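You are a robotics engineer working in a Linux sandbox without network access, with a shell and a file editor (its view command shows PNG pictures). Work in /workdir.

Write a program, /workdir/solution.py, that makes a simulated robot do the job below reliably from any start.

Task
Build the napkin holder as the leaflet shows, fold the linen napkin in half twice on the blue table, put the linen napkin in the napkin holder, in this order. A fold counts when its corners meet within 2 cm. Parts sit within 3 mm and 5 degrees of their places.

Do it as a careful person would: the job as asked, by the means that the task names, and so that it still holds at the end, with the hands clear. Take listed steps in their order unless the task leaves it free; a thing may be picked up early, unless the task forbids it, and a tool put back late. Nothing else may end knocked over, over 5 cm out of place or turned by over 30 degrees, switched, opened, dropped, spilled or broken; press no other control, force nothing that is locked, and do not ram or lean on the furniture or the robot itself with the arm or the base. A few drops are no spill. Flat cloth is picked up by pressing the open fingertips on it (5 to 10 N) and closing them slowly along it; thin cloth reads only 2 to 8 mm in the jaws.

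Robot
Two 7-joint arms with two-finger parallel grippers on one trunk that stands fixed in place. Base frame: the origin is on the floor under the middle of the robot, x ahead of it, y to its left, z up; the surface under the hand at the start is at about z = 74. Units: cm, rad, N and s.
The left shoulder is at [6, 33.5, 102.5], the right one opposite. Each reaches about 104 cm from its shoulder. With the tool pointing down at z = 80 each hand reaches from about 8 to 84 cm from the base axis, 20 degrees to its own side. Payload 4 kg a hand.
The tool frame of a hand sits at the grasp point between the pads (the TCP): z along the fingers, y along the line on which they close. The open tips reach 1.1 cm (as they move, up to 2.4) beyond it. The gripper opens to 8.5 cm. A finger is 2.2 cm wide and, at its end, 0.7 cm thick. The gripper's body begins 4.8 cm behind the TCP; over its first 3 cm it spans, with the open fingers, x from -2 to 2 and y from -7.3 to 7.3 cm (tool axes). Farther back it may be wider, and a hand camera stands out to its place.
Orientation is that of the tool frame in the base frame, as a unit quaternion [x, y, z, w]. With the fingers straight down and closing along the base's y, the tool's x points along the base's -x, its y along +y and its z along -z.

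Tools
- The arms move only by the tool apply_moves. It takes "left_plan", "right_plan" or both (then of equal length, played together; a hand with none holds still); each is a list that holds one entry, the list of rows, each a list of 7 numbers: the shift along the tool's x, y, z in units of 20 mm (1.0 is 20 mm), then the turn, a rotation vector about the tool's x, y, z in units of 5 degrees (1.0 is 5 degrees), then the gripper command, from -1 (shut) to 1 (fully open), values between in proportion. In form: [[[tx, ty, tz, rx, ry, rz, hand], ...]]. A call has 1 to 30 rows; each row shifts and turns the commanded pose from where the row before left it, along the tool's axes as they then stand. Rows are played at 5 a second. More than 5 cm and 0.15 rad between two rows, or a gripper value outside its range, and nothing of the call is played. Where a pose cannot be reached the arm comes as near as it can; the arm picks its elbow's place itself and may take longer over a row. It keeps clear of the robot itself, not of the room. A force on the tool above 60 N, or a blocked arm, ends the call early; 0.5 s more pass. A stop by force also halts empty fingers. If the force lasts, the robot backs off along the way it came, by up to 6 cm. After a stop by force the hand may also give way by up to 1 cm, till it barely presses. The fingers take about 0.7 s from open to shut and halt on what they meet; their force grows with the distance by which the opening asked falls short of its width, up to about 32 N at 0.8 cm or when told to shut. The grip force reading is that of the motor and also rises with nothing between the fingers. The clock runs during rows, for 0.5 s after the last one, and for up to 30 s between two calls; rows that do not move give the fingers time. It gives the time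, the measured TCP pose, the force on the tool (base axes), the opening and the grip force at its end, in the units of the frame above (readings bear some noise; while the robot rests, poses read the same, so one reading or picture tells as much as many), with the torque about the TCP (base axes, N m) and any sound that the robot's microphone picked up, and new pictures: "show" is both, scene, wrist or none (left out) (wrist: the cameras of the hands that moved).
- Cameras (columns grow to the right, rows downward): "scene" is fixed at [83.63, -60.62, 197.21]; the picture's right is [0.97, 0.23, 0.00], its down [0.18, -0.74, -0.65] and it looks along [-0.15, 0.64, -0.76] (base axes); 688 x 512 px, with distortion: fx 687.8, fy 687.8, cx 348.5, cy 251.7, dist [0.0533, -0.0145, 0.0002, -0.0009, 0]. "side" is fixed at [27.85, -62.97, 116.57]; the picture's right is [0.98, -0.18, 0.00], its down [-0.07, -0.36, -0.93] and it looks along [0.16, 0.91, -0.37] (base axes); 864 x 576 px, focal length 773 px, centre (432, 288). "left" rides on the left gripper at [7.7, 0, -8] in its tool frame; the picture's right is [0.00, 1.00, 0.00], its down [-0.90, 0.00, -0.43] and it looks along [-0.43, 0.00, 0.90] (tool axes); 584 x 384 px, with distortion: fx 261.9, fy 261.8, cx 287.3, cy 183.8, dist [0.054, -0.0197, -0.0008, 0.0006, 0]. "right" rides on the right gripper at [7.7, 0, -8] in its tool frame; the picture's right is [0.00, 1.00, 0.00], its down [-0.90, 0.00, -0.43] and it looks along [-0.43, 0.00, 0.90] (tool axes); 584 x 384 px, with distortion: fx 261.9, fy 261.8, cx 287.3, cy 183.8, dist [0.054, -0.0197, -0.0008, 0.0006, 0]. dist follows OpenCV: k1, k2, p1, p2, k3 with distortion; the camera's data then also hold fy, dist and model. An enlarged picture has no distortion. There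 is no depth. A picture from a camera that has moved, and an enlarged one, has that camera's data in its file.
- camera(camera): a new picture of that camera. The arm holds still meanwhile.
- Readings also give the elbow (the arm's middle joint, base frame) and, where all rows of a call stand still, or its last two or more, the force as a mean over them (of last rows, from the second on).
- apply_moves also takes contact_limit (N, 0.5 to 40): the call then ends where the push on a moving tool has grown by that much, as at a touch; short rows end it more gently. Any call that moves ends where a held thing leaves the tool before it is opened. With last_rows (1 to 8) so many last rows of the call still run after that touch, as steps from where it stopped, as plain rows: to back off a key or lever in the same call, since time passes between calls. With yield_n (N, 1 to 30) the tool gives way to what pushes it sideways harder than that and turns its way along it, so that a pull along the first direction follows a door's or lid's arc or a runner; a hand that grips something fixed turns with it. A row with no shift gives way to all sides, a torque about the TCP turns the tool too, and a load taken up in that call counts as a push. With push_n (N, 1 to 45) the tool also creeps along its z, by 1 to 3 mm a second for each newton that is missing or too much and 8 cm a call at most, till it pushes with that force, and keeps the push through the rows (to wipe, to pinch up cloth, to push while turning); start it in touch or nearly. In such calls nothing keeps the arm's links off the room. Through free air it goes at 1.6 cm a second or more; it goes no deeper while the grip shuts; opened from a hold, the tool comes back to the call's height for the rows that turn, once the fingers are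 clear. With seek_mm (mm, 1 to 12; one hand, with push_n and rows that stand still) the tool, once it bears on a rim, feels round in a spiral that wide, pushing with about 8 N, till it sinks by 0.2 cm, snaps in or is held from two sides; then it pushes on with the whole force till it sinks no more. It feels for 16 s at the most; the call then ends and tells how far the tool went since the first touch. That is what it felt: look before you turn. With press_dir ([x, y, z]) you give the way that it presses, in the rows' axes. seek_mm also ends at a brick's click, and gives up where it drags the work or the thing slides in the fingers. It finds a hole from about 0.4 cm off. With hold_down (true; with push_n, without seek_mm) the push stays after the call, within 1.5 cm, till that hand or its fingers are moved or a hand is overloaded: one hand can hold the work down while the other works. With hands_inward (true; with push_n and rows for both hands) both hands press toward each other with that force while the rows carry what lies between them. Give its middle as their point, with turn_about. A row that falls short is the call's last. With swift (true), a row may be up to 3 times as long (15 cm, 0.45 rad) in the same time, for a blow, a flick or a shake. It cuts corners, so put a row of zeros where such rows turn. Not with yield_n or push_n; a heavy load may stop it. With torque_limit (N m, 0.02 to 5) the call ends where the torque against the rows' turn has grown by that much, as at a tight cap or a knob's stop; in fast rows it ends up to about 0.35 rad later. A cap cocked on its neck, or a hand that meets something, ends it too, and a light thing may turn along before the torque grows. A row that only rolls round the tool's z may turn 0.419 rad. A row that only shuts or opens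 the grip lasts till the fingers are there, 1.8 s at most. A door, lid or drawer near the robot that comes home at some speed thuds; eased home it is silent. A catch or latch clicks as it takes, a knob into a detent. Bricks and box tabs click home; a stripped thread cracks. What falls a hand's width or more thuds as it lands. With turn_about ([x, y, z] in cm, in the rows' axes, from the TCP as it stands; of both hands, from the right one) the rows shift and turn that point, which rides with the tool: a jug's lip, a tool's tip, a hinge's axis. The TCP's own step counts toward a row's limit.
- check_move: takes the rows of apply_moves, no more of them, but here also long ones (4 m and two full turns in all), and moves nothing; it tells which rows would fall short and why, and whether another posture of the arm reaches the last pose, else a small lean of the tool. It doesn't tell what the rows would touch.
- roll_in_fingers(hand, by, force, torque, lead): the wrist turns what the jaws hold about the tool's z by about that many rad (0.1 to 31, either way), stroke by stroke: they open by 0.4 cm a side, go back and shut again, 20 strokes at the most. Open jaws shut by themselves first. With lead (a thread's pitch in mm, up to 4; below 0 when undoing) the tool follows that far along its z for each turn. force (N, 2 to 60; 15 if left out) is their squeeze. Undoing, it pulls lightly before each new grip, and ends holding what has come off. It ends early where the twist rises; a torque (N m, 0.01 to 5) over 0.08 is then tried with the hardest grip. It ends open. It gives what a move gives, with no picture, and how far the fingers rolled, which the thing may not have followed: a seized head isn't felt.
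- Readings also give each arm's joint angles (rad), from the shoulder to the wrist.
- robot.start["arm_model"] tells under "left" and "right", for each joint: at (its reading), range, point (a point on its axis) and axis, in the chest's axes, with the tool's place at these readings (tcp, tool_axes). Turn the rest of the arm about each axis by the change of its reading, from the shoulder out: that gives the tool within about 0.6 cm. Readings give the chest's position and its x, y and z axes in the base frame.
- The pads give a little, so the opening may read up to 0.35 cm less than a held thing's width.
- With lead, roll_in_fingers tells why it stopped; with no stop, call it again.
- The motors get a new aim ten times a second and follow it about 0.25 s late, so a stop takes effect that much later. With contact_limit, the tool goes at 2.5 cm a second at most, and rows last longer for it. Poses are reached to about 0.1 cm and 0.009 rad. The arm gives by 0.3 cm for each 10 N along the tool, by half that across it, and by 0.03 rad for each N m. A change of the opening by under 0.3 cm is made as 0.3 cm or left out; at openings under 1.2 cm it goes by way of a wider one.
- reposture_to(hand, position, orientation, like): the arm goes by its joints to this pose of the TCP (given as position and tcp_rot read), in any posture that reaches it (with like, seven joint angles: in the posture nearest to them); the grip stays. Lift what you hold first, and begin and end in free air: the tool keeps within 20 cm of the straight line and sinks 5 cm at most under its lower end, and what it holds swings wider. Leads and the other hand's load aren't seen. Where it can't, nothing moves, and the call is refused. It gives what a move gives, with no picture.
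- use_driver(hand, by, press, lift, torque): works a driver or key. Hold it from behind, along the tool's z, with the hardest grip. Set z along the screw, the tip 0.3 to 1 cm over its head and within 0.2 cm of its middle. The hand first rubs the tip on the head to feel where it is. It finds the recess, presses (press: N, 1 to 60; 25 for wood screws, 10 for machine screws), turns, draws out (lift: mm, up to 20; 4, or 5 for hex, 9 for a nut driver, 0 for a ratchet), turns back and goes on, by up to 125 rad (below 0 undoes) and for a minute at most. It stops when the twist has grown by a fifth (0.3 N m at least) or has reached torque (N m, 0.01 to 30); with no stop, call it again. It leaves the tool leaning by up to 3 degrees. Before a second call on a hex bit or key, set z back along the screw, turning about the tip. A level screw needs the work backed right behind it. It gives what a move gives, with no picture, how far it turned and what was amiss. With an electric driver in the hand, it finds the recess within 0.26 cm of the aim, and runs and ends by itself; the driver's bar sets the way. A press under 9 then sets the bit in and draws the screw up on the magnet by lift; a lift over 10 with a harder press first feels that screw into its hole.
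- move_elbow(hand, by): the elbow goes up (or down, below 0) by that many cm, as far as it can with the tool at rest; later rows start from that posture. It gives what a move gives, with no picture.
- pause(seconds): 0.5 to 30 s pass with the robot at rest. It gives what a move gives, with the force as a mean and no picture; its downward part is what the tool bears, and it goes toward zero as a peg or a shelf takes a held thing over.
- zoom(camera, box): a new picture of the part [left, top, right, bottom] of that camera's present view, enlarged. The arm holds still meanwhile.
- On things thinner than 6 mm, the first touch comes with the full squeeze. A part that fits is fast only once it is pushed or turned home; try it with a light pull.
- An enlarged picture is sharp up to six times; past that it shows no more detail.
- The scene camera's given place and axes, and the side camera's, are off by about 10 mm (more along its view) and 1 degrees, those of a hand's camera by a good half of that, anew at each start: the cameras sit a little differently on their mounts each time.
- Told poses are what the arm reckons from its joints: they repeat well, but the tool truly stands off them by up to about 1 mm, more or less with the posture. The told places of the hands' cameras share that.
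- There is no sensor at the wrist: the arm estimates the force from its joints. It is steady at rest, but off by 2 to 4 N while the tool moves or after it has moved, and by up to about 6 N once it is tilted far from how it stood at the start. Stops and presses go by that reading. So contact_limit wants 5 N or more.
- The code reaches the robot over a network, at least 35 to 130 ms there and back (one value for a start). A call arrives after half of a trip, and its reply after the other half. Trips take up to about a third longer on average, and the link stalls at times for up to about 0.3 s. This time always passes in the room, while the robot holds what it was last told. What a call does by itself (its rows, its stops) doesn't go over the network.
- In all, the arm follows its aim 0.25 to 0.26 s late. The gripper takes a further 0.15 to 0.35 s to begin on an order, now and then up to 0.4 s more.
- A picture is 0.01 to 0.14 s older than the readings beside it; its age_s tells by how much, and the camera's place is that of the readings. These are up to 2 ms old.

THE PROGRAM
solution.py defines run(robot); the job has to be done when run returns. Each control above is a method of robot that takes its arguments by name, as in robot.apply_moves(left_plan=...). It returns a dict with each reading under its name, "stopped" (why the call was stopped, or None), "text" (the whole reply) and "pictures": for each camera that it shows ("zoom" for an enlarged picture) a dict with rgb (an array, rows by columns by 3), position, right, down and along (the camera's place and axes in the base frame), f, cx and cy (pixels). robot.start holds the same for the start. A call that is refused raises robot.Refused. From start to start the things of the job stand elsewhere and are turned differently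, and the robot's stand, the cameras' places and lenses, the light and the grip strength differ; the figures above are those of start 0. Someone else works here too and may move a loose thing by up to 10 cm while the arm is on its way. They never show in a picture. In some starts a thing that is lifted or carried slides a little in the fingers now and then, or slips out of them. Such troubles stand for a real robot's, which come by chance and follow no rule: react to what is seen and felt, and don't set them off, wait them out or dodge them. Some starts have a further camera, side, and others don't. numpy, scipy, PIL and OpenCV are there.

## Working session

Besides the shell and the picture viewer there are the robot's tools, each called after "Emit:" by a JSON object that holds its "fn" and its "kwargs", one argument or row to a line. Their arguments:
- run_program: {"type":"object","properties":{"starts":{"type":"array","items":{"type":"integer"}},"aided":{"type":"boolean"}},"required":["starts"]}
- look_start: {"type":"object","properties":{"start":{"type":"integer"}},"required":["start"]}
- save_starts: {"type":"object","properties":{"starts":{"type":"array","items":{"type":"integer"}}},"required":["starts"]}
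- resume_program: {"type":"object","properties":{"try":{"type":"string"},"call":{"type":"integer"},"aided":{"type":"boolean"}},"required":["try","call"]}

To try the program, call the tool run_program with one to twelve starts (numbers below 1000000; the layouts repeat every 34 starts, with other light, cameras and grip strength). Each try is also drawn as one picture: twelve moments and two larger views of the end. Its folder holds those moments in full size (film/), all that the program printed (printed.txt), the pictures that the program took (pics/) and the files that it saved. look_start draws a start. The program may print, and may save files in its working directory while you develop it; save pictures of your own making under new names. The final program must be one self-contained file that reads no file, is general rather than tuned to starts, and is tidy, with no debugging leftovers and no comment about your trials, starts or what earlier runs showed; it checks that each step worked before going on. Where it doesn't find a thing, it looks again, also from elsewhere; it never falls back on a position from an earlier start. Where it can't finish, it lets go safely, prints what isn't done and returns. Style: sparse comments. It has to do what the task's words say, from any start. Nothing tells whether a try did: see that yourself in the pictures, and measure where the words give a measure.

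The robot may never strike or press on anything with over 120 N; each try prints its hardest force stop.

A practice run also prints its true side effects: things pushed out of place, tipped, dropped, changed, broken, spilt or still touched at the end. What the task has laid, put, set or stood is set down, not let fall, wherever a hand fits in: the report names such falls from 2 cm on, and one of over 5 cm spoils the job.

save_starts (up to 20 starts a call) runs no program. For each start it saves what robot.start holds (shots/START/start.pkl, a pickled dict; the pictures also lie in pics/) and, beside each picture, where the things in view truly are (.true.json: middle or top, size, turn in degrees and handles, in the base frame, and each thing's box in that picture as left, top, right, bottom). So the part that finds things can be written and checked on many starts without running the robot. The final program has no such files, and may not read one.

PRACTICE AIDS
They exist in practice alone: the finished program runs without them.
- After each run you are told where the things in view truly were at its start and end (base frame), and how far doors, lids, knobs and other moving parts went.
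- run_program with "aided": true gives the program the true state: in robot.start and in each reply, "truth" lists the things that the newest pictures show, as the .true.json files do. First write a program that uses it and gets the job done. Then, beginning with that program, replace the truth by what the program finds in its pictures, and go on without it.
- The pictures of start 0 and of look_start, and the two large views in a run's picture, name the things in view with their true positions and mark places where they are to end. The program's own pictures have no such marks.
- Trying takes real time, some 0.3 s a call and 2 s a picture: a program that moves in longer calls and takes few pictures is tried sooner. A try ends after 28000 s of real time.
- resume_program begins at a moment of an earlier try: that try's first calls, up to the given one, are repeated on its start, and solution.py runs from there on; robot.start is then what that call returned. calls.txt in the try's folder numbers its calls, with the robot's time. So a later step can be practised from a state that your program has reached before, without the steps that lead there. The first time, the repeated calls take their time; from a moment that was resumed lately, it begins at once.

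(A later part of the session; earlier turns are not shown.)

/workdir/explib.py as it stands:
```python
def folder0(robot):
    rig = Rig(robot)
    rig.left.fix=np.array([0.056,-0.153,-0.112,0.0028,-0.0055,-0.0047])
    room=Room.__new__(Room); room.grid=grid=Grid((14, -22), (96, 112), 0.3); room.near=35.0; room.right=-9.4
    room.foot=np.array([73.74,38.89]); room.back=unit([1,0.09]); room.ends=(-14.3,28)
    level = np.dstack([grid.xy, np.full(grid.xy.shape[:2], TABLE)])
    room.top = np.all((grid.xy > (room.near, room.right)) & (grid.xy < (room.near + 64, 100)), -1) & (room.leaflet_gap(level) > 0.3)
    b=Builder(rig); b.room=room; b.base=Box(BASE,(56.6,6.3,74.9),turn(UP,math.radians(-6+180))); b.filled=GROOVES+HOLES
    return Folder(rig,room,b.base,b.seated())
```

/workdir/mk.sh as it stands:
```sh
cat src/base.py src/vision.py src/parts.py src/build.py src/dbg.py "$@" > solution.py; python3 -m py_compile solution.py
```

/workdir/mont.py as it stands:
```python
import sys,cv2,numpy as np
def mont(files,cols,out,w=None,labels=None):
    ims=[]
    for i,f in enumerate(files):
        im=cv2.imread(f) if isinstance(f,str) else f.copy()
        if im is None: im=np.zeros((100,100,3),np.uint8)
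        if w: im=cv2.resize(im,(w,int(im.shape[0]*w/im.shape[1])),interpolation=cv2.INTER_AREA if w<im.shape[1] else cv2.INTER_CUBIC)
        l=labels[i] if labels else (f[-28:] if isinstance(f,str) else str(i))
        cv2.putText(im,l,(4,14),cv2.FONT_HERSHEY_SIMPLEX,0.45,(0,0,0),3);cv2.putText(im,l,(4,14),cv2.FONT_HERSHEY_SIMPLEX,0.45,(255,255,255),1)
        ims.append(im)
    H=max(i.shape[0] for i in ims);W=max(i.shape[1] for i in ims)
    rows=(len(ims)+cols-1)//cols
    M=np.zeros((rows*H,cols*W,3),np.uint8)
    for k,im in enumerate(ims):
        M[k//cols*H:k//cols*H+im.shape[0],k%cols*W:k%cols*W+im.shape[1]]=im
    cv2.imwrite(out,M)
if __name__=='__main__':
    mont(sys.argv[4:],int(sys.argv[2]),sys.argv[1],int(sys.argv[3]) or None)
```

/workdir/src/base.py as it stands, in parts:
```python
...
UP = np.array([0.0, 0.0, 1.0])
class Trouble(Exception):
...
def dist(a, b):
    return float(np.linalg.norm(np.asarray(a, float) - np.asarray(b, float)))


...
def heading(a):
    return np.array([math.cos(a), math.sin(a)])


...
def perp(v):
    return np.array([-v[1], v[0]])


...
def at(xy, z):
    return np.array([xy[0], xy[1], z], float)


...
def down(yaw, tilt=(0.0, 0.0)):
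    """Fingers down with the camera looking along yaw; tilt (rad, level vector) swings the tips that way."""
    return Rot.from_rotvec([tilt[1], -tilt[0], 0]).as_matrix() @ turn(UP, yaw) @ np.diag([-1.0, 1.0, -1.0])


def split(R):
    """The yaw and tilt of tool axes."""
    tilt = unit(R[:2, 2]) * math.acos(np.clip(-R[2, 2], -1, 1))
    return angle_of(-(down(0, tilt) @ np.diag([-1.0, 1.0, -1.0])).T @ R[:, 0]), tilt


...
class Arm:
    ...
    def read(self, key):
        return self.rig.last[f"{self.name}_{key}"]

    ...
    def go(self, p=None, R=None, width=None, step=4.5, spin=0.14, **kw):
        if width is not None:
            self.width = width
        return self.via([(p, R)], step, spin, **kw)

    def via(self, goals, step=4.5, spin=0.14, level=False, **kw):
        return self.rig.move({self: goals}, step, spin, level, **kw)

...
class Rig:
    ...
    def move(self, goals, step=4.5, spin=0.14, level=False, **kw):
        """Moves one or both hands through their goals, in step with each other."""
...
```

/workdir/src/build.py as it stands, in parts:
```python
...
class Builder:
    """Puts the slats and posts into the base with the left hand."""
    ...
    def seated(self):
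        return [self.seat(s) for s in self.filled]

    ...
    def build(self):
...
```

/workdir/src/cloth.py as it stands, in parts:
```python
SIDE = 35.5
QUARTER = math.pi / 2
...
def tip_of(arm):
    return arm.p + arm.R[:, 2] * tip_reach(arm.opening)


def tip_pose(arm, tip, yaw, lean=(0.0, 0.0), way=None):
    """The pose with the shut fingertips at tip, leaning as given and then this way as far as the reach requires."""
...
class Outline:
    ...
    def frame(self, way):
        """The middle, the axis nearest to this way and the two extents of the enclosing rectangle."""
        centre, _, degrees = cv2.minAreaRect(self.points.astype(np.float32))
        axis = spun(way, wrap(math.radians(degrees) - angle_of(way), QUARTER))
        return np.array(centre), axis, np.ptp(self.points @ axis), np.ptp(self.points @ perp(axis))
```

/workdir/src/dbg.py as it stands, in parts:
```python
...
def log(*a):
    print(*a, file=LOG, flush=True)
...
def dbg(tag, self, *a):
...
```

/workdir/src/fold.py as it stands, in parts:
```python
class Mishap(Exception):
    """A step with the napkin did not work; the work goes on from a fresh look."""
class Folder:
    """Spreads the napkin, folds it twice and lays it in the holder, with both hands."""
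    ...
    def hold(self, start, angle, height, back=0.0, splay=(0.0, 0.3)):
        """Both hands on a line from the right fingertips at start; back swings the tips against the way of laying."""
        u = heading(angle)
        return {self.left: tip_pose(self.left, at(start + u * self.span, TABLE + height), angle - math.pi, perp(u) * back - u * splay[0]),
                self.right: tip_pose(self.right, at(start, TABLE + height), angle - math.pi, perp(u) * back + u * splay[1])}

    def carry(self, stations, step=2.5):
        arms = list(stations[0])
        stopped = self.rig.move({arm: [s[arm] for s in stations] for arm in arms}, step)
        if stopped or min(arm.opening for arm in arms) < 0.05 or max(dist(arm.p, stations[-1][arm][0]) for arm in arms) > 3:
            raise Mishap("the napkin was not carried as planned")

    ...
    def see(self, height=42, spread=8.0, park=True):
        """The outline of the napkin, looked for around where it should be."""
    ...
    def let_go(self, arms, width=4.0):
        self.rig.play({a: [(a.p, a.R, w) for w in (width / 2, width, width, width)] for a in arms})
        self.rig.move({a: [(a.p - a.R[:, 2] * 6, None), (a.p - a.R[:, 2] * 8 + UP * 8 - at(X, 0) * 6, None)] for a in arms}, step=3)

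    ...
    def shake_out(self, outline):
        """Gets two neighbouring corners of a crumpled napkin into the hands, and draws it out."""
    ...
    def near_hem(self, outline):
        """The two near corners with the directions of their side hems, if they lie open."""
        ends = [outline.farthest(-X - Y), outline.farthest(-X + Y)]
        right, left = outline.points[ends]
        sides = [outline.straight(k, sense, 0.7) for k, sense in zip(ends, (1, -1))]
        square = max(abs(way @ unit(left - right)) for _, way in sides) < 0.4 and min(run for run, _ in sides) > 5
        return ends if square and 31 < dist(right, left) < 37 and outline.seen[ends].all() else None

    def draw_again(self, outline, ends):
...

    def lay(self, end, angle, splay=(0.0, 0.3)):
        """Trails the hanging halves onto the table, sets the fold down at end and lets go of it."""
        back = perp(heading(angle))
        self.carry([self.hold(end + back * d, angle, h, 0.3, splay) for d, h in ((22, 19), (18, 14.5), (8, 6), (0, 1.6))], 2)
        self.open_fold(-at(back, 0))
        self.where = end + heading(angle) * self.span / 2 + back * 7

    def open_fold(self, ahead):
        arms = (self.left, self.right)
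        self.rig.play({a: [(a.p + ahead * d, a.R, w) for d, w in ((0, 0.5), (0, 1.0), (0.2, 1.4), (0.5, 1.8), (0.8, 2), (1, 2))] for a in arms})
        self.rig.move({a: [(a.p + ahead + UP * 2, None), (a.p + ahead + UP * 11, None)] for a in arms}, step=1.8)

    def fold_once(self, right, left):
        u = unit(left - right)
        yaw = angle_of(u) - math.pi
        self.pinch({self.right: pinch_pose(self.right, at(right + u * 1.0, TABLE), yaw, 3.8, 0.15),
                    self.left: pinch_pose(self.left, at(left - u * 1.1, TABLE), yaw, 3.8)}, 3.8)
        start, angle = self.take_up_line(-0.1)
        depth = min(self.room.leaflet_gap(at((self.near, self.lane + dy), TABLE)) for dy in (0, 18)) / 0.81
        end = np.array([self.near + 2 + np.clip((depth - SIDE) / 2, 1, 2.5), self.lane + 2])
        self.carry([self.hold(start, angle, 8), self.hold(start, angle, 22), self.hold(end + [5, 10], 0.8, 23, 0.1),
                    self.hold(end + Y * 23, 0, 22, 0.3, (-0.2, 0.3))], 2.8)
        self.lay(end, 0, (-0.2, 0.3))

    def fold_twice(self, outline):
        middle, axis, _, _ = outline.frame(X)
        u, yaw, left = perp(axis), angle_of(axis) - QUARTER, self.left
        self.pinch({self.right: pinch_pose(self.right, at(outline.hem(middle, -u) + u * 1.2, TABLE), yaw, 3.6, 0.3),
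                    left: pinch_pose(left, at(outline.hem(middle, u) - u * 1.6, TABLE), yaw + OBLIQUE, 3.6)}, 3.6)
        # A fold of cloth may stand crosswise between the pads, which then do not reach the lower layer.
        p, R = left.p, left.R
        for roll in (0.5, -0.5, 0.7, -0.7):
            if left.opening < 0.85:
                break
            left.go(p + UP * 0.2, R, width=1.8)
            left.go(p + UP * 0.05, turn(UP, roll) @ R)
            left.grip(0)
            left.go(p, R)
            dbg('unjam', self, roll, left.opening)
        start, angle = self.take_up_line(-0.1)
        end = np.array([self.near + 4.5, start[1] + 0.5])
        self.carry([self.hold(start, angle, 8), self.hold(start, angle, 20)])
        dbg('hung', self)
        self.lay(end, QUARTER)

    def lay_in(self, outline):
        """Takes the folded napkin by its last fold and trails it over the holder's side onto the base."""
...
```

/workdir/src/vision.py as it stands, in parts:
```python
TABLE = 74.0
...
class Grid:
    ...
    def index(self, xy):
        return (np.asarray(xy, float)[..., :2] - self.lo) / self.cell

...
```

View /workdir/v/a.jpg

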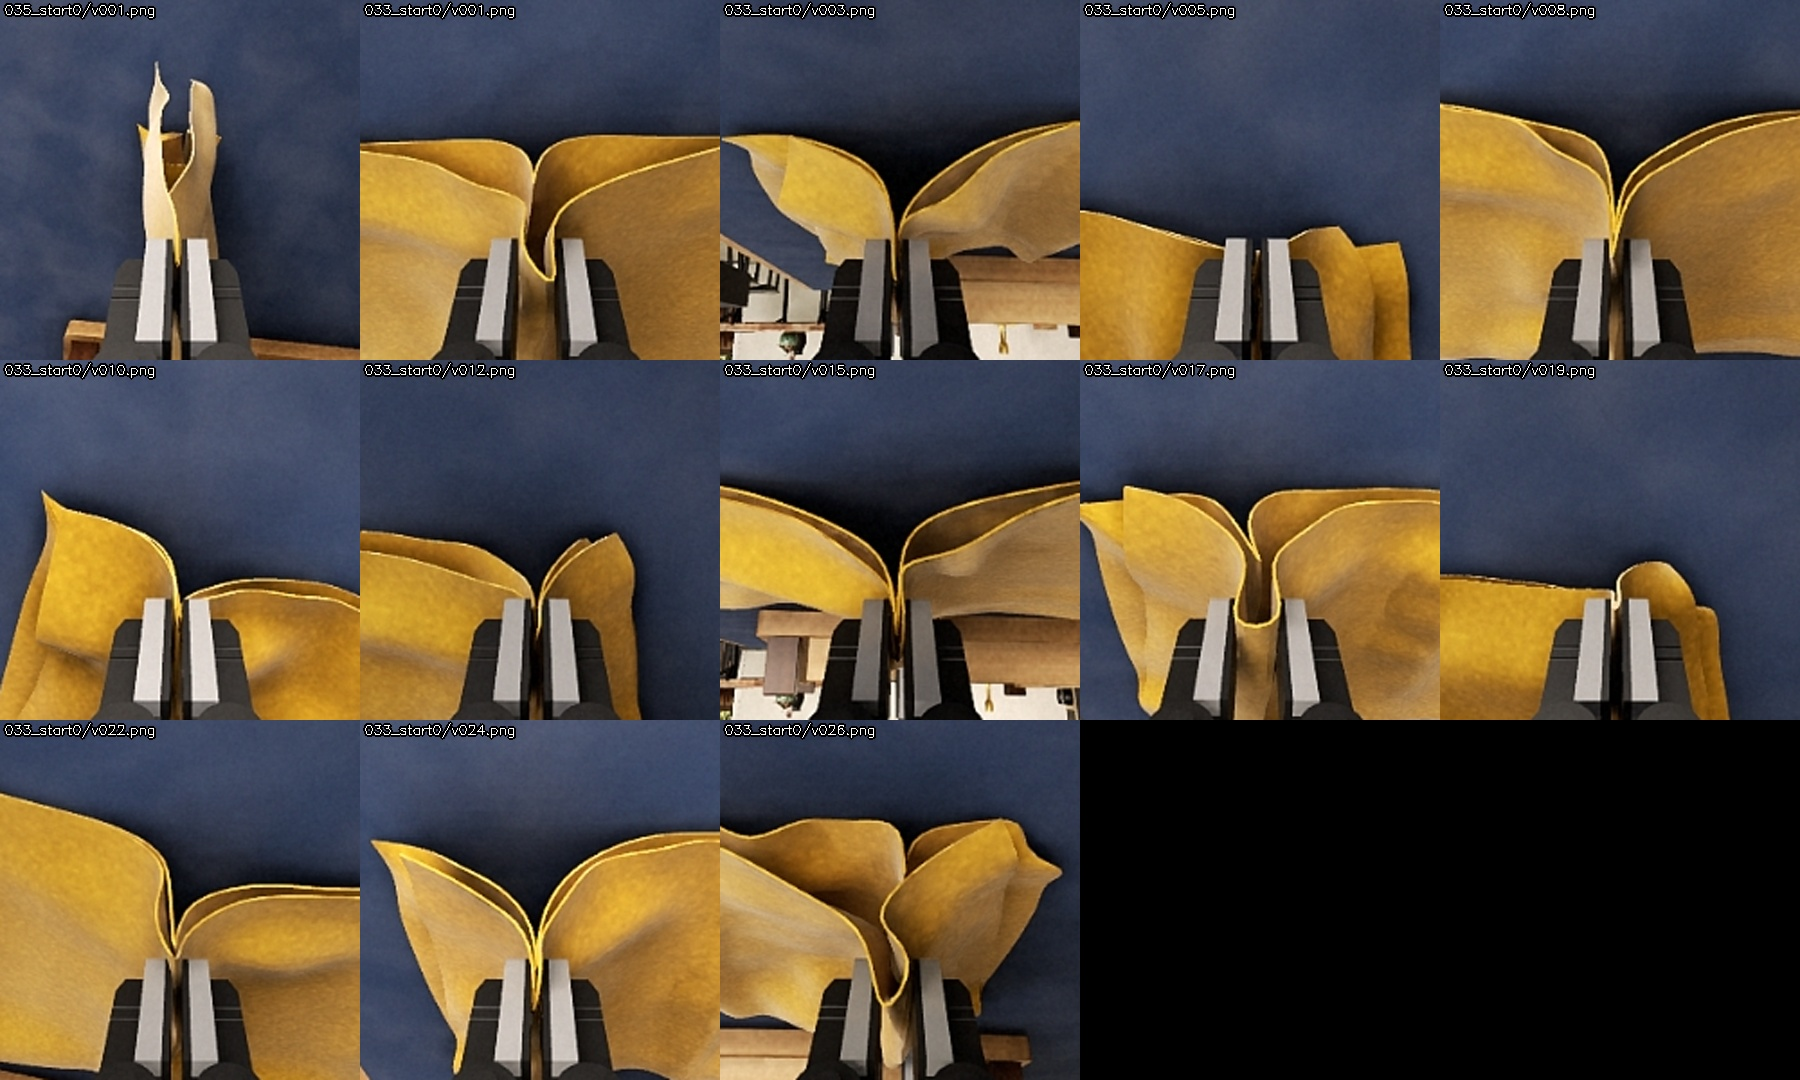

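```bash
cd /workdir; python3 - <<'E'
s=open('src/fold.py').read()
old=s[s.index("    def lay(self"):s.index("    def open_fold")]
new='''    def lay(self, end, angle, sense, splay=(0.0, 0.3)):
        """Trails the hanging halves onto the table, sets the fold down at end and lets go of it."""
        back = perp(heading(angle)) * sense
        self.carry([self.hold(end + back * d, angle, h, 0.3 * sense, splay) for d, h in ((22, 19), (18, 14.5), (8, 6), (0, 1.6))], 2)
        dbg('in', self)
        self.open_fold(-at(back, 0))
        self.where = end + heading(angle) * self.span / 2 + back * 7

'''
s=s.replace(old,new).replace("self.lay(end, 0, (-0.2, 0.3))","self.lay(end, 0, 1, (-0.2, 0.3))").replace("self.lay(end, QUARTER)","self.lay(end, QUARTER, -1)")
s=s.replace("u * 1.2, TABLE), yaw, 3.6, 0.3)","u * 1.2, TABLE), yaw, OPEN2, 0.3)").replace("yaw + OBLIQUE, 3.6)}, 3.6)","yaw + OBLIQUE, OPEN2)}, OPEN2)")
open('src/fold.py','w').write(s)
E
cat > exp.py <<'E'
import os
def variant():
    for k in range(100):
        try:
            os.mkdir(f'/tmp/variant_{k}'); return k
        except FileExistsError: pass
def run(robot):
    global OBLIQUE,INSET,WIDE,DRIFT,OPEN2
    k=variant(); log(os.getcwd(),k,time.ctime())
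    OPEN2,OBLIQUE,INSET,WIDE,DRIFT=[(5,0.2,1.6,4.6,2.3),(5,0,1.6,4.6,0),(5,-0.2,2.2,6,1.5)][k%3]
    f=folder0(robot); f.left.width=f.right.width=2; log('lane',f.lane)
    f.where=np.array([53,34.])
    o=f.see(40,0); f.fold_twice(o); log('calls',f.rig.calls)
    o=f.see(36,0); log('calls',f.rig.calls); f.lay_in(o); log(time.ctime())
E
rm -rf /tmp/variant_*; sh mk.sh src/cloth.py src/fold.py explib.py exp.py
```

```text
(no output)
```

Emit:
{"fn": "resume_program", "kwargs": {
  "try": "028_start0",
  "call": 244,
  "aided": true
}}

```text
start 0: the program ran to its end; ended at 496 s after 29 calls; force stops 0; side effects: none; picture: runs/036_start0/film.png
truly, at the start (base frame, cm): napkin holder middle [56.6, 6.3, 74.9], turned -6.0 degrees; corner post middle [38.2, 51.1, 76.4], turned 84.0 degrees; corner post middle [47.1, 35.6, 76.4], turned -125.0 degrees; corner post middle [53.5, 60.1, 76.4], turned 125.0 degrees; corner post middle [42.2, 47.5, 76.4], turned -111.0 degrees; side slat middle [56.8, 28.4, 75.8], turned -163.0 degrees; side slat middle [47.7, 41.4, 75.8], turned 179.0 degrees; side slat middle [65.4, 47.4, 75.8], turned -89.0 degrees; linen napkin middle [57.0, 71.2, 76.2], its own corners [[57.9, 68.5, 74.6], [64.5, 63.5, 74.9], [65.4, 71.6, 77.6], [42.3, 77.5, 74.2]], 24% lying open; blue table top [68.5, 49.0, 74.0], turned 180.0 degrees; napkin holder top [56.6, 6.3, 75.8], turned -6.0 degrees
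truly, at the end (base frame, cm): napkin holder middle [56.6, 6.3, 74.9], turned -6.0 degrees; corner post middle [43.2, -4.6, 77.0], turned 84.0 degrees; corner post middle [70.1, 17.1, 77.0], turned 174.0 degrees; corner post middle [67.5, -7.2, 77.0], turned 84.0 degrees; corner post middle [45.8, 19.7, 77.0], turned -96.0 degrees; side slat middle [68.7, 4.9, 76.7], turned -96.0 degrees; side slat middle [58.0, 18.4, 76.7], turned 174.0 degrees; side slat middle [44.5, 7.5, 76.7], turned -96.0 degrees; linen napkin middle [58.3, 6.7, 76.4], its own corners [[52.0, 14.8, 75.9], [52.5, 17.4, 76.9], [52.0, 17.5, 76.5], [51.7, 15.9, 76.1]], 25% lying open; blue table top [68.5, 49.0, 74.0], turned 180.0 degrees; napkin holder top [56.6, 6.3, 75.8], turned -6.0 degrees; leaflet middle [85.2, 46.1, 87.3], turned -91.0 degrees; tulip middle [69.8, -33.6, 74.9], turned -171.0 degrees
```

Emit:
{"fn": "resume_program", "kwargs": {
  "try": "028_start0",
  "call": 244,
  "aided": true
}}

```text
start 0: the program ran to its end; ended at 504 s after 29 calls; force stops 0; side effects: none; picture: runs/037_start0/film.png
truly, at the start (base frame, cm): napkin holder middle [56.6, 6.3, 74.9], turned -6.0 degrees; corner post middle [38.2, 51.1, 76.4], turned 84.0 degrees; corner post middle [47.1, 35.6, 76.4], turned -125.0 degrees; corner post middle [53.5, 60.1, 76.4], turned 125.0 degrees; corner post middle [42.2, 47.5, 76.4], turned -111.0 degrees; side slat middle [56.8, 28.4, 75.8], turned -163.0 degrees; side slat middle [47.7, 41.4, 75.8], turned 179.0 degrees; side slat middle [65.4, 47.4, 75.8], turned -89.0 degrees; linen napkin middle [57.0, 71.2, 76.2], its own corners [[57.9, 68.5, 74.6], [64.5, 63.5, 74.9], [65.4, 71.6, 77.6], [42.3, 77.5, 74.2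]], 24% lying open; blue table top [68.5, 49.0, 74.0], turned 180.0 degrees; napkin holder top [56.6, 6.3, 75.8], turned -6.0 degrees
truly, at the end (base frame, cm): napkin holder middle [56.6, 6.3, 74.9], turned -6.0 degrees; corner post middle [43.2, -4.6, 77.0], turned 84.0 degrees; corner post middle [70.1, 17.1, 77.0], turned 174.0 degrees; corner post middle [67.5, -7.2, 77.0], turned 84.0 degrees; corner post middle [45.8, 19.7, 77.0], turned -96.0 degrees; side slat middle [68.7, 4.9, 76.7], turned -96.0 degrees; side slat middle [58.0, 18.4, 76.7], turned 174.0 degrees; side slat middle [44.5, 7.5, 76.7], turned -96.0 degrees; linen napkin middle [57.7, 6.4, 76.2], its own corners [[51.2, 15.0, 75.9], [50.7, 16.7, 76.6], [50.0, 16.4, 76.5], [49.9, 14.3, 76.0]], 27% lying open; blue table top [68.5, 49.0, 74.0], turned 180.0 degrees; napkin holder top [56.6, 6.3, 75.8], turned -6.0 degrees; leaflet middle [85.2, 46.1, 87.3], turned -91.0 degrees; tulip middle [69.8, -33.6, 74.9], turned -171.0 degrees
```

Emit:
{"fn": "resume_program", "kwargs": {
  "try": "028_start0",
  "call": 244,
  "aided": true
}}

```text
start 0: the program ran to its end; ended at 507 s after 33 calls; force stops 0; side effects: none; picture: runs/038_start0/film.png
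truly, at the start (base frame, cm): napkin holder middle [56.6, 6.3, 74.9], turned -6.0 degrees; corner post middle [38.2, 51.1, 76.4], turned 84.0 degrees; corner post middle [47.1, 35.6, 76.4], turned -125.0 degrees; corner post middle [53.5, 60.1, 76.4], turned 125.0 degrees; corner post middle [42.2, 47.5, 76.4], turned -111.0 degrees; side slat middle [56.8, 28.4, 75.8], turned -163.0 degrees; side slat middle [47.7, 41.4, 75.8], turned 179.0 degrees; side slat middle [65.4, 47.4, 75.8], turned -89.0 degrees; linen napkin middle [57.0, 71.2, 76.2], its own corners [[57.9, 68.5, 74.6], [64.5, 63.5, 74.9], [65.4, 71.6, 77.6], [42.3, 77.5, 74.2]], 24% lying open; blue table top [68.5, 49.0, 74.0], turned 180.0 degrees; napkin holder top [56.6, 6.3, 75.8], turned -6.0 degrees
truly, at the end (base frame, cm): napkin holder middle [56.6, 6.3, 74.9], turned -6.0 degrees; corner post middle [43.2, -4.6, 77.0], turned 84.0 degrees; corner post middle [70.1, 17.1, 77.0], turned 174.0 degrees; corner post middle [67.5, -7.2, 77.0], turned 84.0 degrees; corner post middle [45.8, 19.7, 77.0], turned -96.0 degrees; side slat middle [68.7, 4.9, 76.7], turned -96.0 degrees; side slat middle [58.0, 18.4, 76.7], turned 174.0 degrees; side slat middle [44.5, 7.5, 76.7], turned -96.0 degrees; linen napkin middle [60.5, 5.4, 76.3], its own corners [[53.4, 15.2, 76.4], [53.8, 13.8, 76.5], [52.3, 12.6, 76.6], [53.6, 13.3, 77.3]], 24% lying open; blue table top [68.5, 49.0, 74.0], turned 180.0 degrees; napkin holder top [56.6, 6.3, 75.8], turned -6.0 degrees; leaflet middle [85.2, 46.1, 87.3], turned -91.0 degrees; tulip middle [69.8, -33.6, 74.9], turned -171.0 degrees
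```

```bash
cd /workdir; for r in 036 037 038; do cut -c1-260 runs/${r}_start0/log.txt; done
```

```text
/workdir/runs/036_start0 0 Fri Dec 25 13:14:23 2026
lane 24.576799392700195
[439s c2 v0] seen area 0.529 M [53.11 33.77] a -0.02 size 36.67 18.79 hidden 90 K [[71.0,42.4,74.1],[35.7,43.1,74.5],[35.1,42.1,74.4],[70.8,42.5,74.1]] pairs 0.2 1.2 max 35.9 top 75.4
[454s c6 v0] pinched r [53.11 27.37 74.34] lean 0.30 F 8.4 w 0.36 l [53.37 41.51 74.12] lean 0.00 F 7.0 w 0.44
[457s c8 v1] hung w 0.4 0.36 K [[54.6,42.4,77.6],[53.3,44.9,78.7],[53.3,43.7,77.2],[53.8,41.8,77.2]] pairs 1.1 1.9 max 3.5 top 95.0
[462s c11 v3] in w 0.4 0.36 K [[55.0,43.3,74.5],[53.4,44.6,74.1],[55.1,43.7,74.1],[55.2,43.3,74.1]] pairs 0.4 0.4 max 2.2 top 77.3
calls 13
[470s c15 v4] seen area 0.268 M [46.3  35.15] a -0.00 size 18.60 18.90 hidden 0 K [[55.1,43.2,74.5],[53.4,44.6,74.1],[55.1,43.7,74.1],[55.2,43.3,74.1]] pairs 0.4 0.4 max 2.2 top 75.8
calls 15
[480s c19 v4] pinched r [40.99 29.25 74.37] lean 0.30 F 8.0 w 0.4 l [41.43 42.66 74.22] lean 0.00 F 8.1 w 0.61
[483s c21 v5] hung w 0.32 0.36 K [[48.7,42.9,85.2],[47.3,46.1,85.4],[47.9,46.3,85.0],[47.4,44.0,84.9]] pairs 0.7 1.7 max 3.5 top 102.4
[490s c25 v7] in w 0.32 0.36 K [[52.0,14.8,75.9],[52.6,17.3,76.9],[52.1,17.5,76.5],[51.7,15.9,76.1]] pairs 0.7 1.2 max 2.8 top 80.2
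[495s c29 v9] end w 2.04 1.85 K [[52.0,14.8,75.9],[52.5,17.4,76.9],[52.0,17.5,76.5],[51.7,15.9,76.1]] pairs 0.6 1.2 max 2.8 top 78.5
Fri Dec 25 13:17:47 2026
/workdir/runs/037_start0 1 Fri Dec 25 13:18:31 2026
lane 24.576799392700195
[438s c2 v0] seen area 0.529 M [53.11 33.84] a -0.01 size 36.62 18.72 hidden 92 K [[71.0,42.4,74.1],[35.7,43.1,74.5],[35.1,42.1,74.4],[70.8,42.5,74.1]] pairs 0.2 1.2 max 35.9 top 75.4
[454s c6 v0] pinched r [53.01 27.32 74.33] lean 0.30 F 9.2 w 0.23 l [53.3  41.5  74.16] lean 0.00 F 7.6 w 0.4
[456s c8 v1] hung w 0.36 0.23 K [[53.9,42.5,78.0],[51.6,44.6,79.1],[51.4,43.0,77.5],[52.6,41.9,77.3]] pairs 1.6 1.6 max 3.4 top 95.4
[461s c11 v3] in w 0.36 0.23 K [[54.6,43.3,74.4],[53.1,44.5,74.1],[54.3,43.0,74.2],[54.9,43.0,74.1]] pairs 0.5 0.5 max 2.3 top 77.3
calls 13
[472s c15 v4] seen area 0.272 M [46.27 34.69] a 0.01 size 18.75 19.37 hidden 0 K [[54.7,43.2,74.4],[53.1,44.5,74.1],[54.3,43.0,74.1],[54.9,43.1,74.1]] pairs 0.4 0.5 max 2.3 top 75.9
calls 15
[488s c19 v4] pinched r [38.89 28.31 74.36] lean 0.30 F 10.5 w 0.44 l [38.73 42.35 74.25] lean 0.00 F 7.7 w 0.44
[491s c21 v5] hung w 0.4 0.4 K [[45.5,44.4,85.1],[44.8,45.5,84.9],[44.9,44.9,83.9],[45.2,42.9,83.3]] pairs 1.2 1.3 max 3.1 top 101.4
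[498s c25 v7] in w 0.4 0.4 K [[51.3,15.0,75.9],[50.9,16.7,76.7],[50.1,16.4,76.5],[49.9,14.3,76.0]] pairs 0.9 1.6 max 2.7 top 79.2
[503s c29 v9] end w 2.08 2.12 K [[51.2,15.0,75.9],[50.7,16.7,76.6],[50.0,16.4,76.5],[49.9,14.3,76.0]] pairs 0.8 1.5 max 2.6 top 78.3
Fri Dec 25 13:23:14 2026
/workdir/runs/038_start0 2 Fri Dec 25 13:24:08 2026
lane 24.576799392700195
[438s c2 v0] seen area 0.529 M [53.11 33.84] a -0.01 size 36.62 18.72 hidden 92 K [[71.0,42.4,74.1],[35.7,43.1,74.5],[35.1,42.1,74.4],[70.8,42.5,74.1]] pairs 0.2 1.2 max 35.9 top 75.4
[454s c6 v0] pinched r [53.11 27.37 74.35] lean 0.30 F 7.9 w 0.44 l [53.29 41.51 74.14] lean 0.00 F 8.0 w 0.97
[460s c10 v0] unjam 0.5 0.23
[463s c12 v1] hung w 0.23 0.23 K [[54.0,43.3,78.0],[49.2,42.3,81.4],[51.9,42.2,77.6],[52.8,42.4,77.6]] pairs 0.9 1.6 max 6.0 top 96.1
[468s c15 v3] in w 0.23 0.23 K [[54.9,43.7,74.1],[45.8,42.8,74.1],[54.8,42.0,74.3],[53.8,42.3,74.0]] pairs 1.1 1.7 max 9.1 top 77.7
calls 17
[480s c19 v4] seen area 0.270 M [45.85 34.7 ] a 0.00 size 19.50 18.60 hidden 0 K [[54.9,43.7,74.1],[45.8,42.8,74.1],[54.8,41.9,74.3],[53.8,42.3,74.0]] pairs 1.1 1.8 max 9.1 top 76.8
calls 19
[490s c23 v4] pinched r [41.16 28.88 74.43] lean 0.30 F 11.7 w 0.71 l [40.63 42.18 74.17] lean 0.00 F 14.2 w 0.4
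[493s c25 v5] hung w 0.4 0.4 K [[45.4,43.6,86.5],[43.2,42.9,88.9],[45.4,41.9,86.1],[45.1,41.5,86.9]] pairs 0.9 1.7 max 3.7 top 102.9
[501s c29 v7] in w 0.4 0.4 K [[53.4,15.2,76.4],[53.9,13.8,76.8],[52.3,12.6,76.6],[53.6,13.3,77.3]] pairs 0.8 1.5 max 2.8 top 80.7
[507s c33 v9] end w 2.12 1.85 K [[53.4,15.2,76.4],[53.8,13.8,76.5],[52.3,12.6,76.6],[53.6,13.3,77.3]] pairs 1.0 1.5 max 2.8 top 78.8
Fri Dec 25 13:28:27 2026
```

```bash
cd /workdir; python3 mont.py v/a.jpg 4 480 runs/036_start0/v00[1-9].png runs/037_start0/v00[124589].png runs/038_start0/v004.png
```

```text
(no output)
```

View /workdir/v/a.jpg

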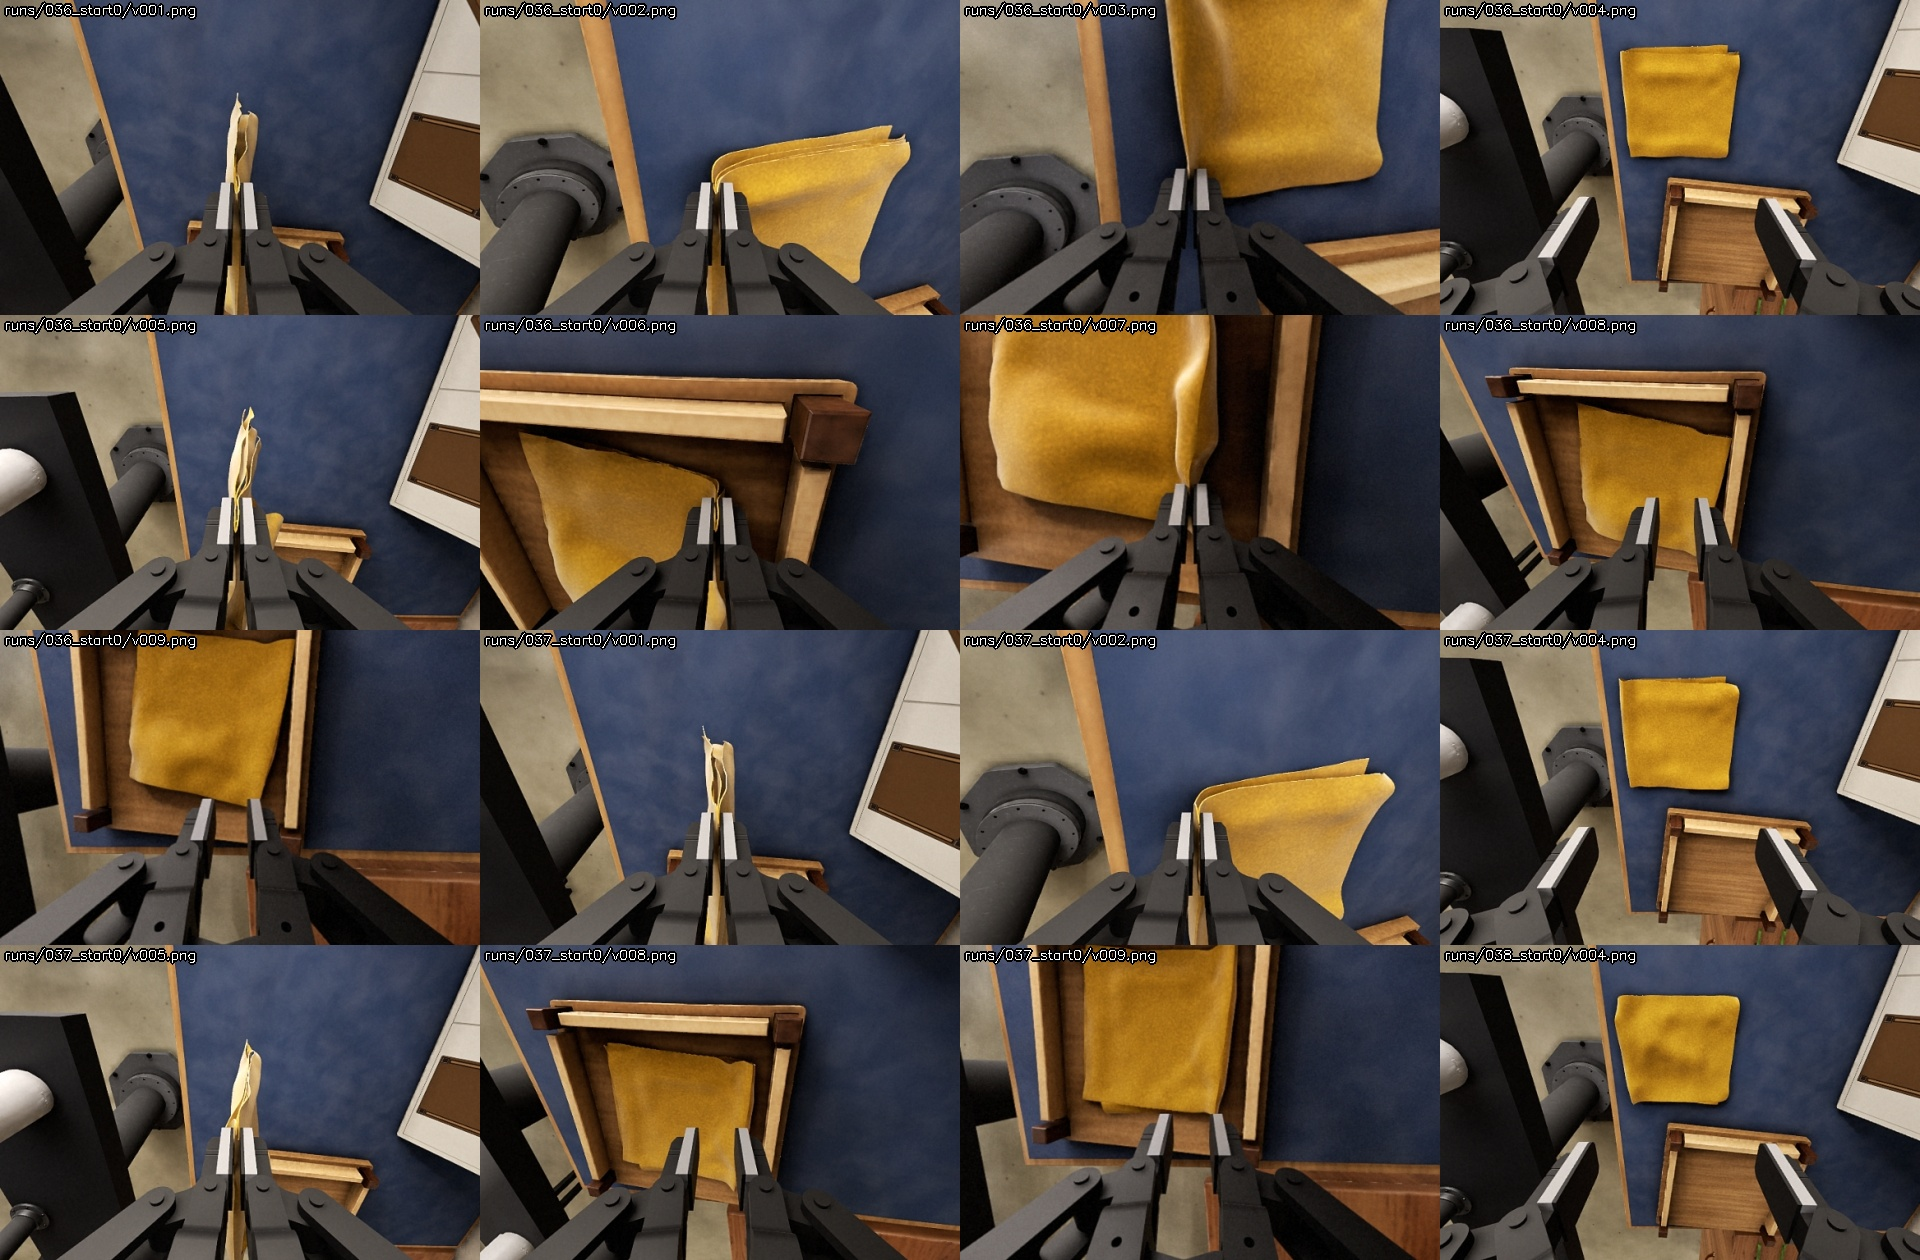

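```bash
cd /workdir; cat >> src/fold.py <<'E'

    def put_down(self):
        """Lays whatever the hands hold on the table, and lets go."""
        rig, arms = self.rig, [a for a in (self.left, self.right) if 0.05 < a.opening < 1.4]
        idle = [a for a in (self.left, self.right) if a not in arms]
        for arm in idle:
            arm.go(arm.p - arm.R[:, 2] * 3 + UP * 4, width=4)
        if self.right in idle:
            self.right.via([(at(self.right.p, max(self.right.p[2], 90)), None), ((self.near + 2, -14, 100), down(-2.2))])
        elif idle:
            self.left.via([(at(self.left.p, max(self.left.p[2], 90)), None), tip_pose(self.left, (self.near + 14, 82, 100), -QUARTER)])
        if not arms:
            return
        if len(arms) == 2:
            self.span = min(dist(tip_of(self.left), tip_of(self.right)), 44)
        top = 39 if len(arms) == 2 else 50
        stations = [{a: tip_pose(a, at(tip_of(a), TABLE + top), split(a.R)[0]) for a in arms}] if min(tip_of(a)[0] for a in arms) < self.near + 2 else []
        for dx, h in ((6, top), (10, 22), (20, 3)):
            start = np.array([self.near + dx, self.lane + (3 if len(arms) == 2 else 10 if arms == [self.right] else 25)])
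            stations.append(self.hold(start, QUARTER, h) if len(arms) == 2 else {arms[0]: tip_pose(arms[0], at(start, TABLE + h), -2.0)})
        rig.move({a: [s[a] for s in stations] for a in arms}, 3)
        self.let_go(arms)
        self.where = np.array([self.near + 16, self.lane + 18])

    def fold_and_stow(self, middles):
        self.fold_once(*middles)
        outline = self.see(40, 0)
        _, _, length, width = outline.frame(X)
        if abs(length - SIDE - 0.6) > 1.5 or abs(width - SIDE / 2 - 0.3) > 1.5:
            raise Mishap("the first fold is not even")
        self.fold_twice(outline)
        outline = self.see(36, 0)
        _, _, length, width = outline.frame(X)
        if max(length, width) > SIDE / 2 + 2.5:
            raise Mishap("the second fold is not even")
        self.lay_in(outline)

    def work(self):
        draws = 0
        for _ in range(ROUNDS):
            try:
                outline = self.see()
                ends = self.near_hem(outline)
                middles = ends and self.middles(outline, ends)
                if middles:
                    return self.fold_and_stow(middles)
                draws = draws + 1 if ends and draws < 2 else 0
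                dbg('round', self, draws)
                if draws:
                    self.draw_again(outline, ends)
                else:
                    self.shake_out(outline)
            except Mishap as mishap:
                print("Starting over:", mishap)
                dbg('mishap', self, mishap)
                self.put_down()
        raise Trouble("the napkin could not be folded")
E
python3 - <<'E'
s=open('/workdir/src/fold.py').read()
s=s.replace("""(-0.2, 0.3))], 2.8)
""","""(-0.2, 0.3))], 2.8)
        dbg('hung', self)
""")
open('/workdir/src/fold.py','w').write(s)
E
cat > exp.py <<'E'
import traceback
ROUNDS=5
def run(robot):
    global OBLIQUE,INSET,WIDE,DRIFT,OPEN2
    rig=Rig(robot); k=int(abs(rig.left.p[0])*100)
    OPEN2,OBLIQUE,INSET,WIDE,DRIFT=5,[0.2,0][k%2],1.6,4.6,2.3
    log('variant',OBLIQUE,time.ctime())
    b=Builder(rig)
    try:
        try: b.build()
        except Trouble as e: log('TROUBLE',e)
        log('BUILT',len(b.filled),rig.calls,time.ctime())
        f=Folder(rig,b.room,b.base,b.seated()); log('lane',f.lane,f.near)
        f.work()
    except Exception: log(traceback.format_exc())
    log('DONE',time.ctime())
E
sh mk.sh src/cloth.py src/fold.py exp.py
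```

```text
(no output)
```

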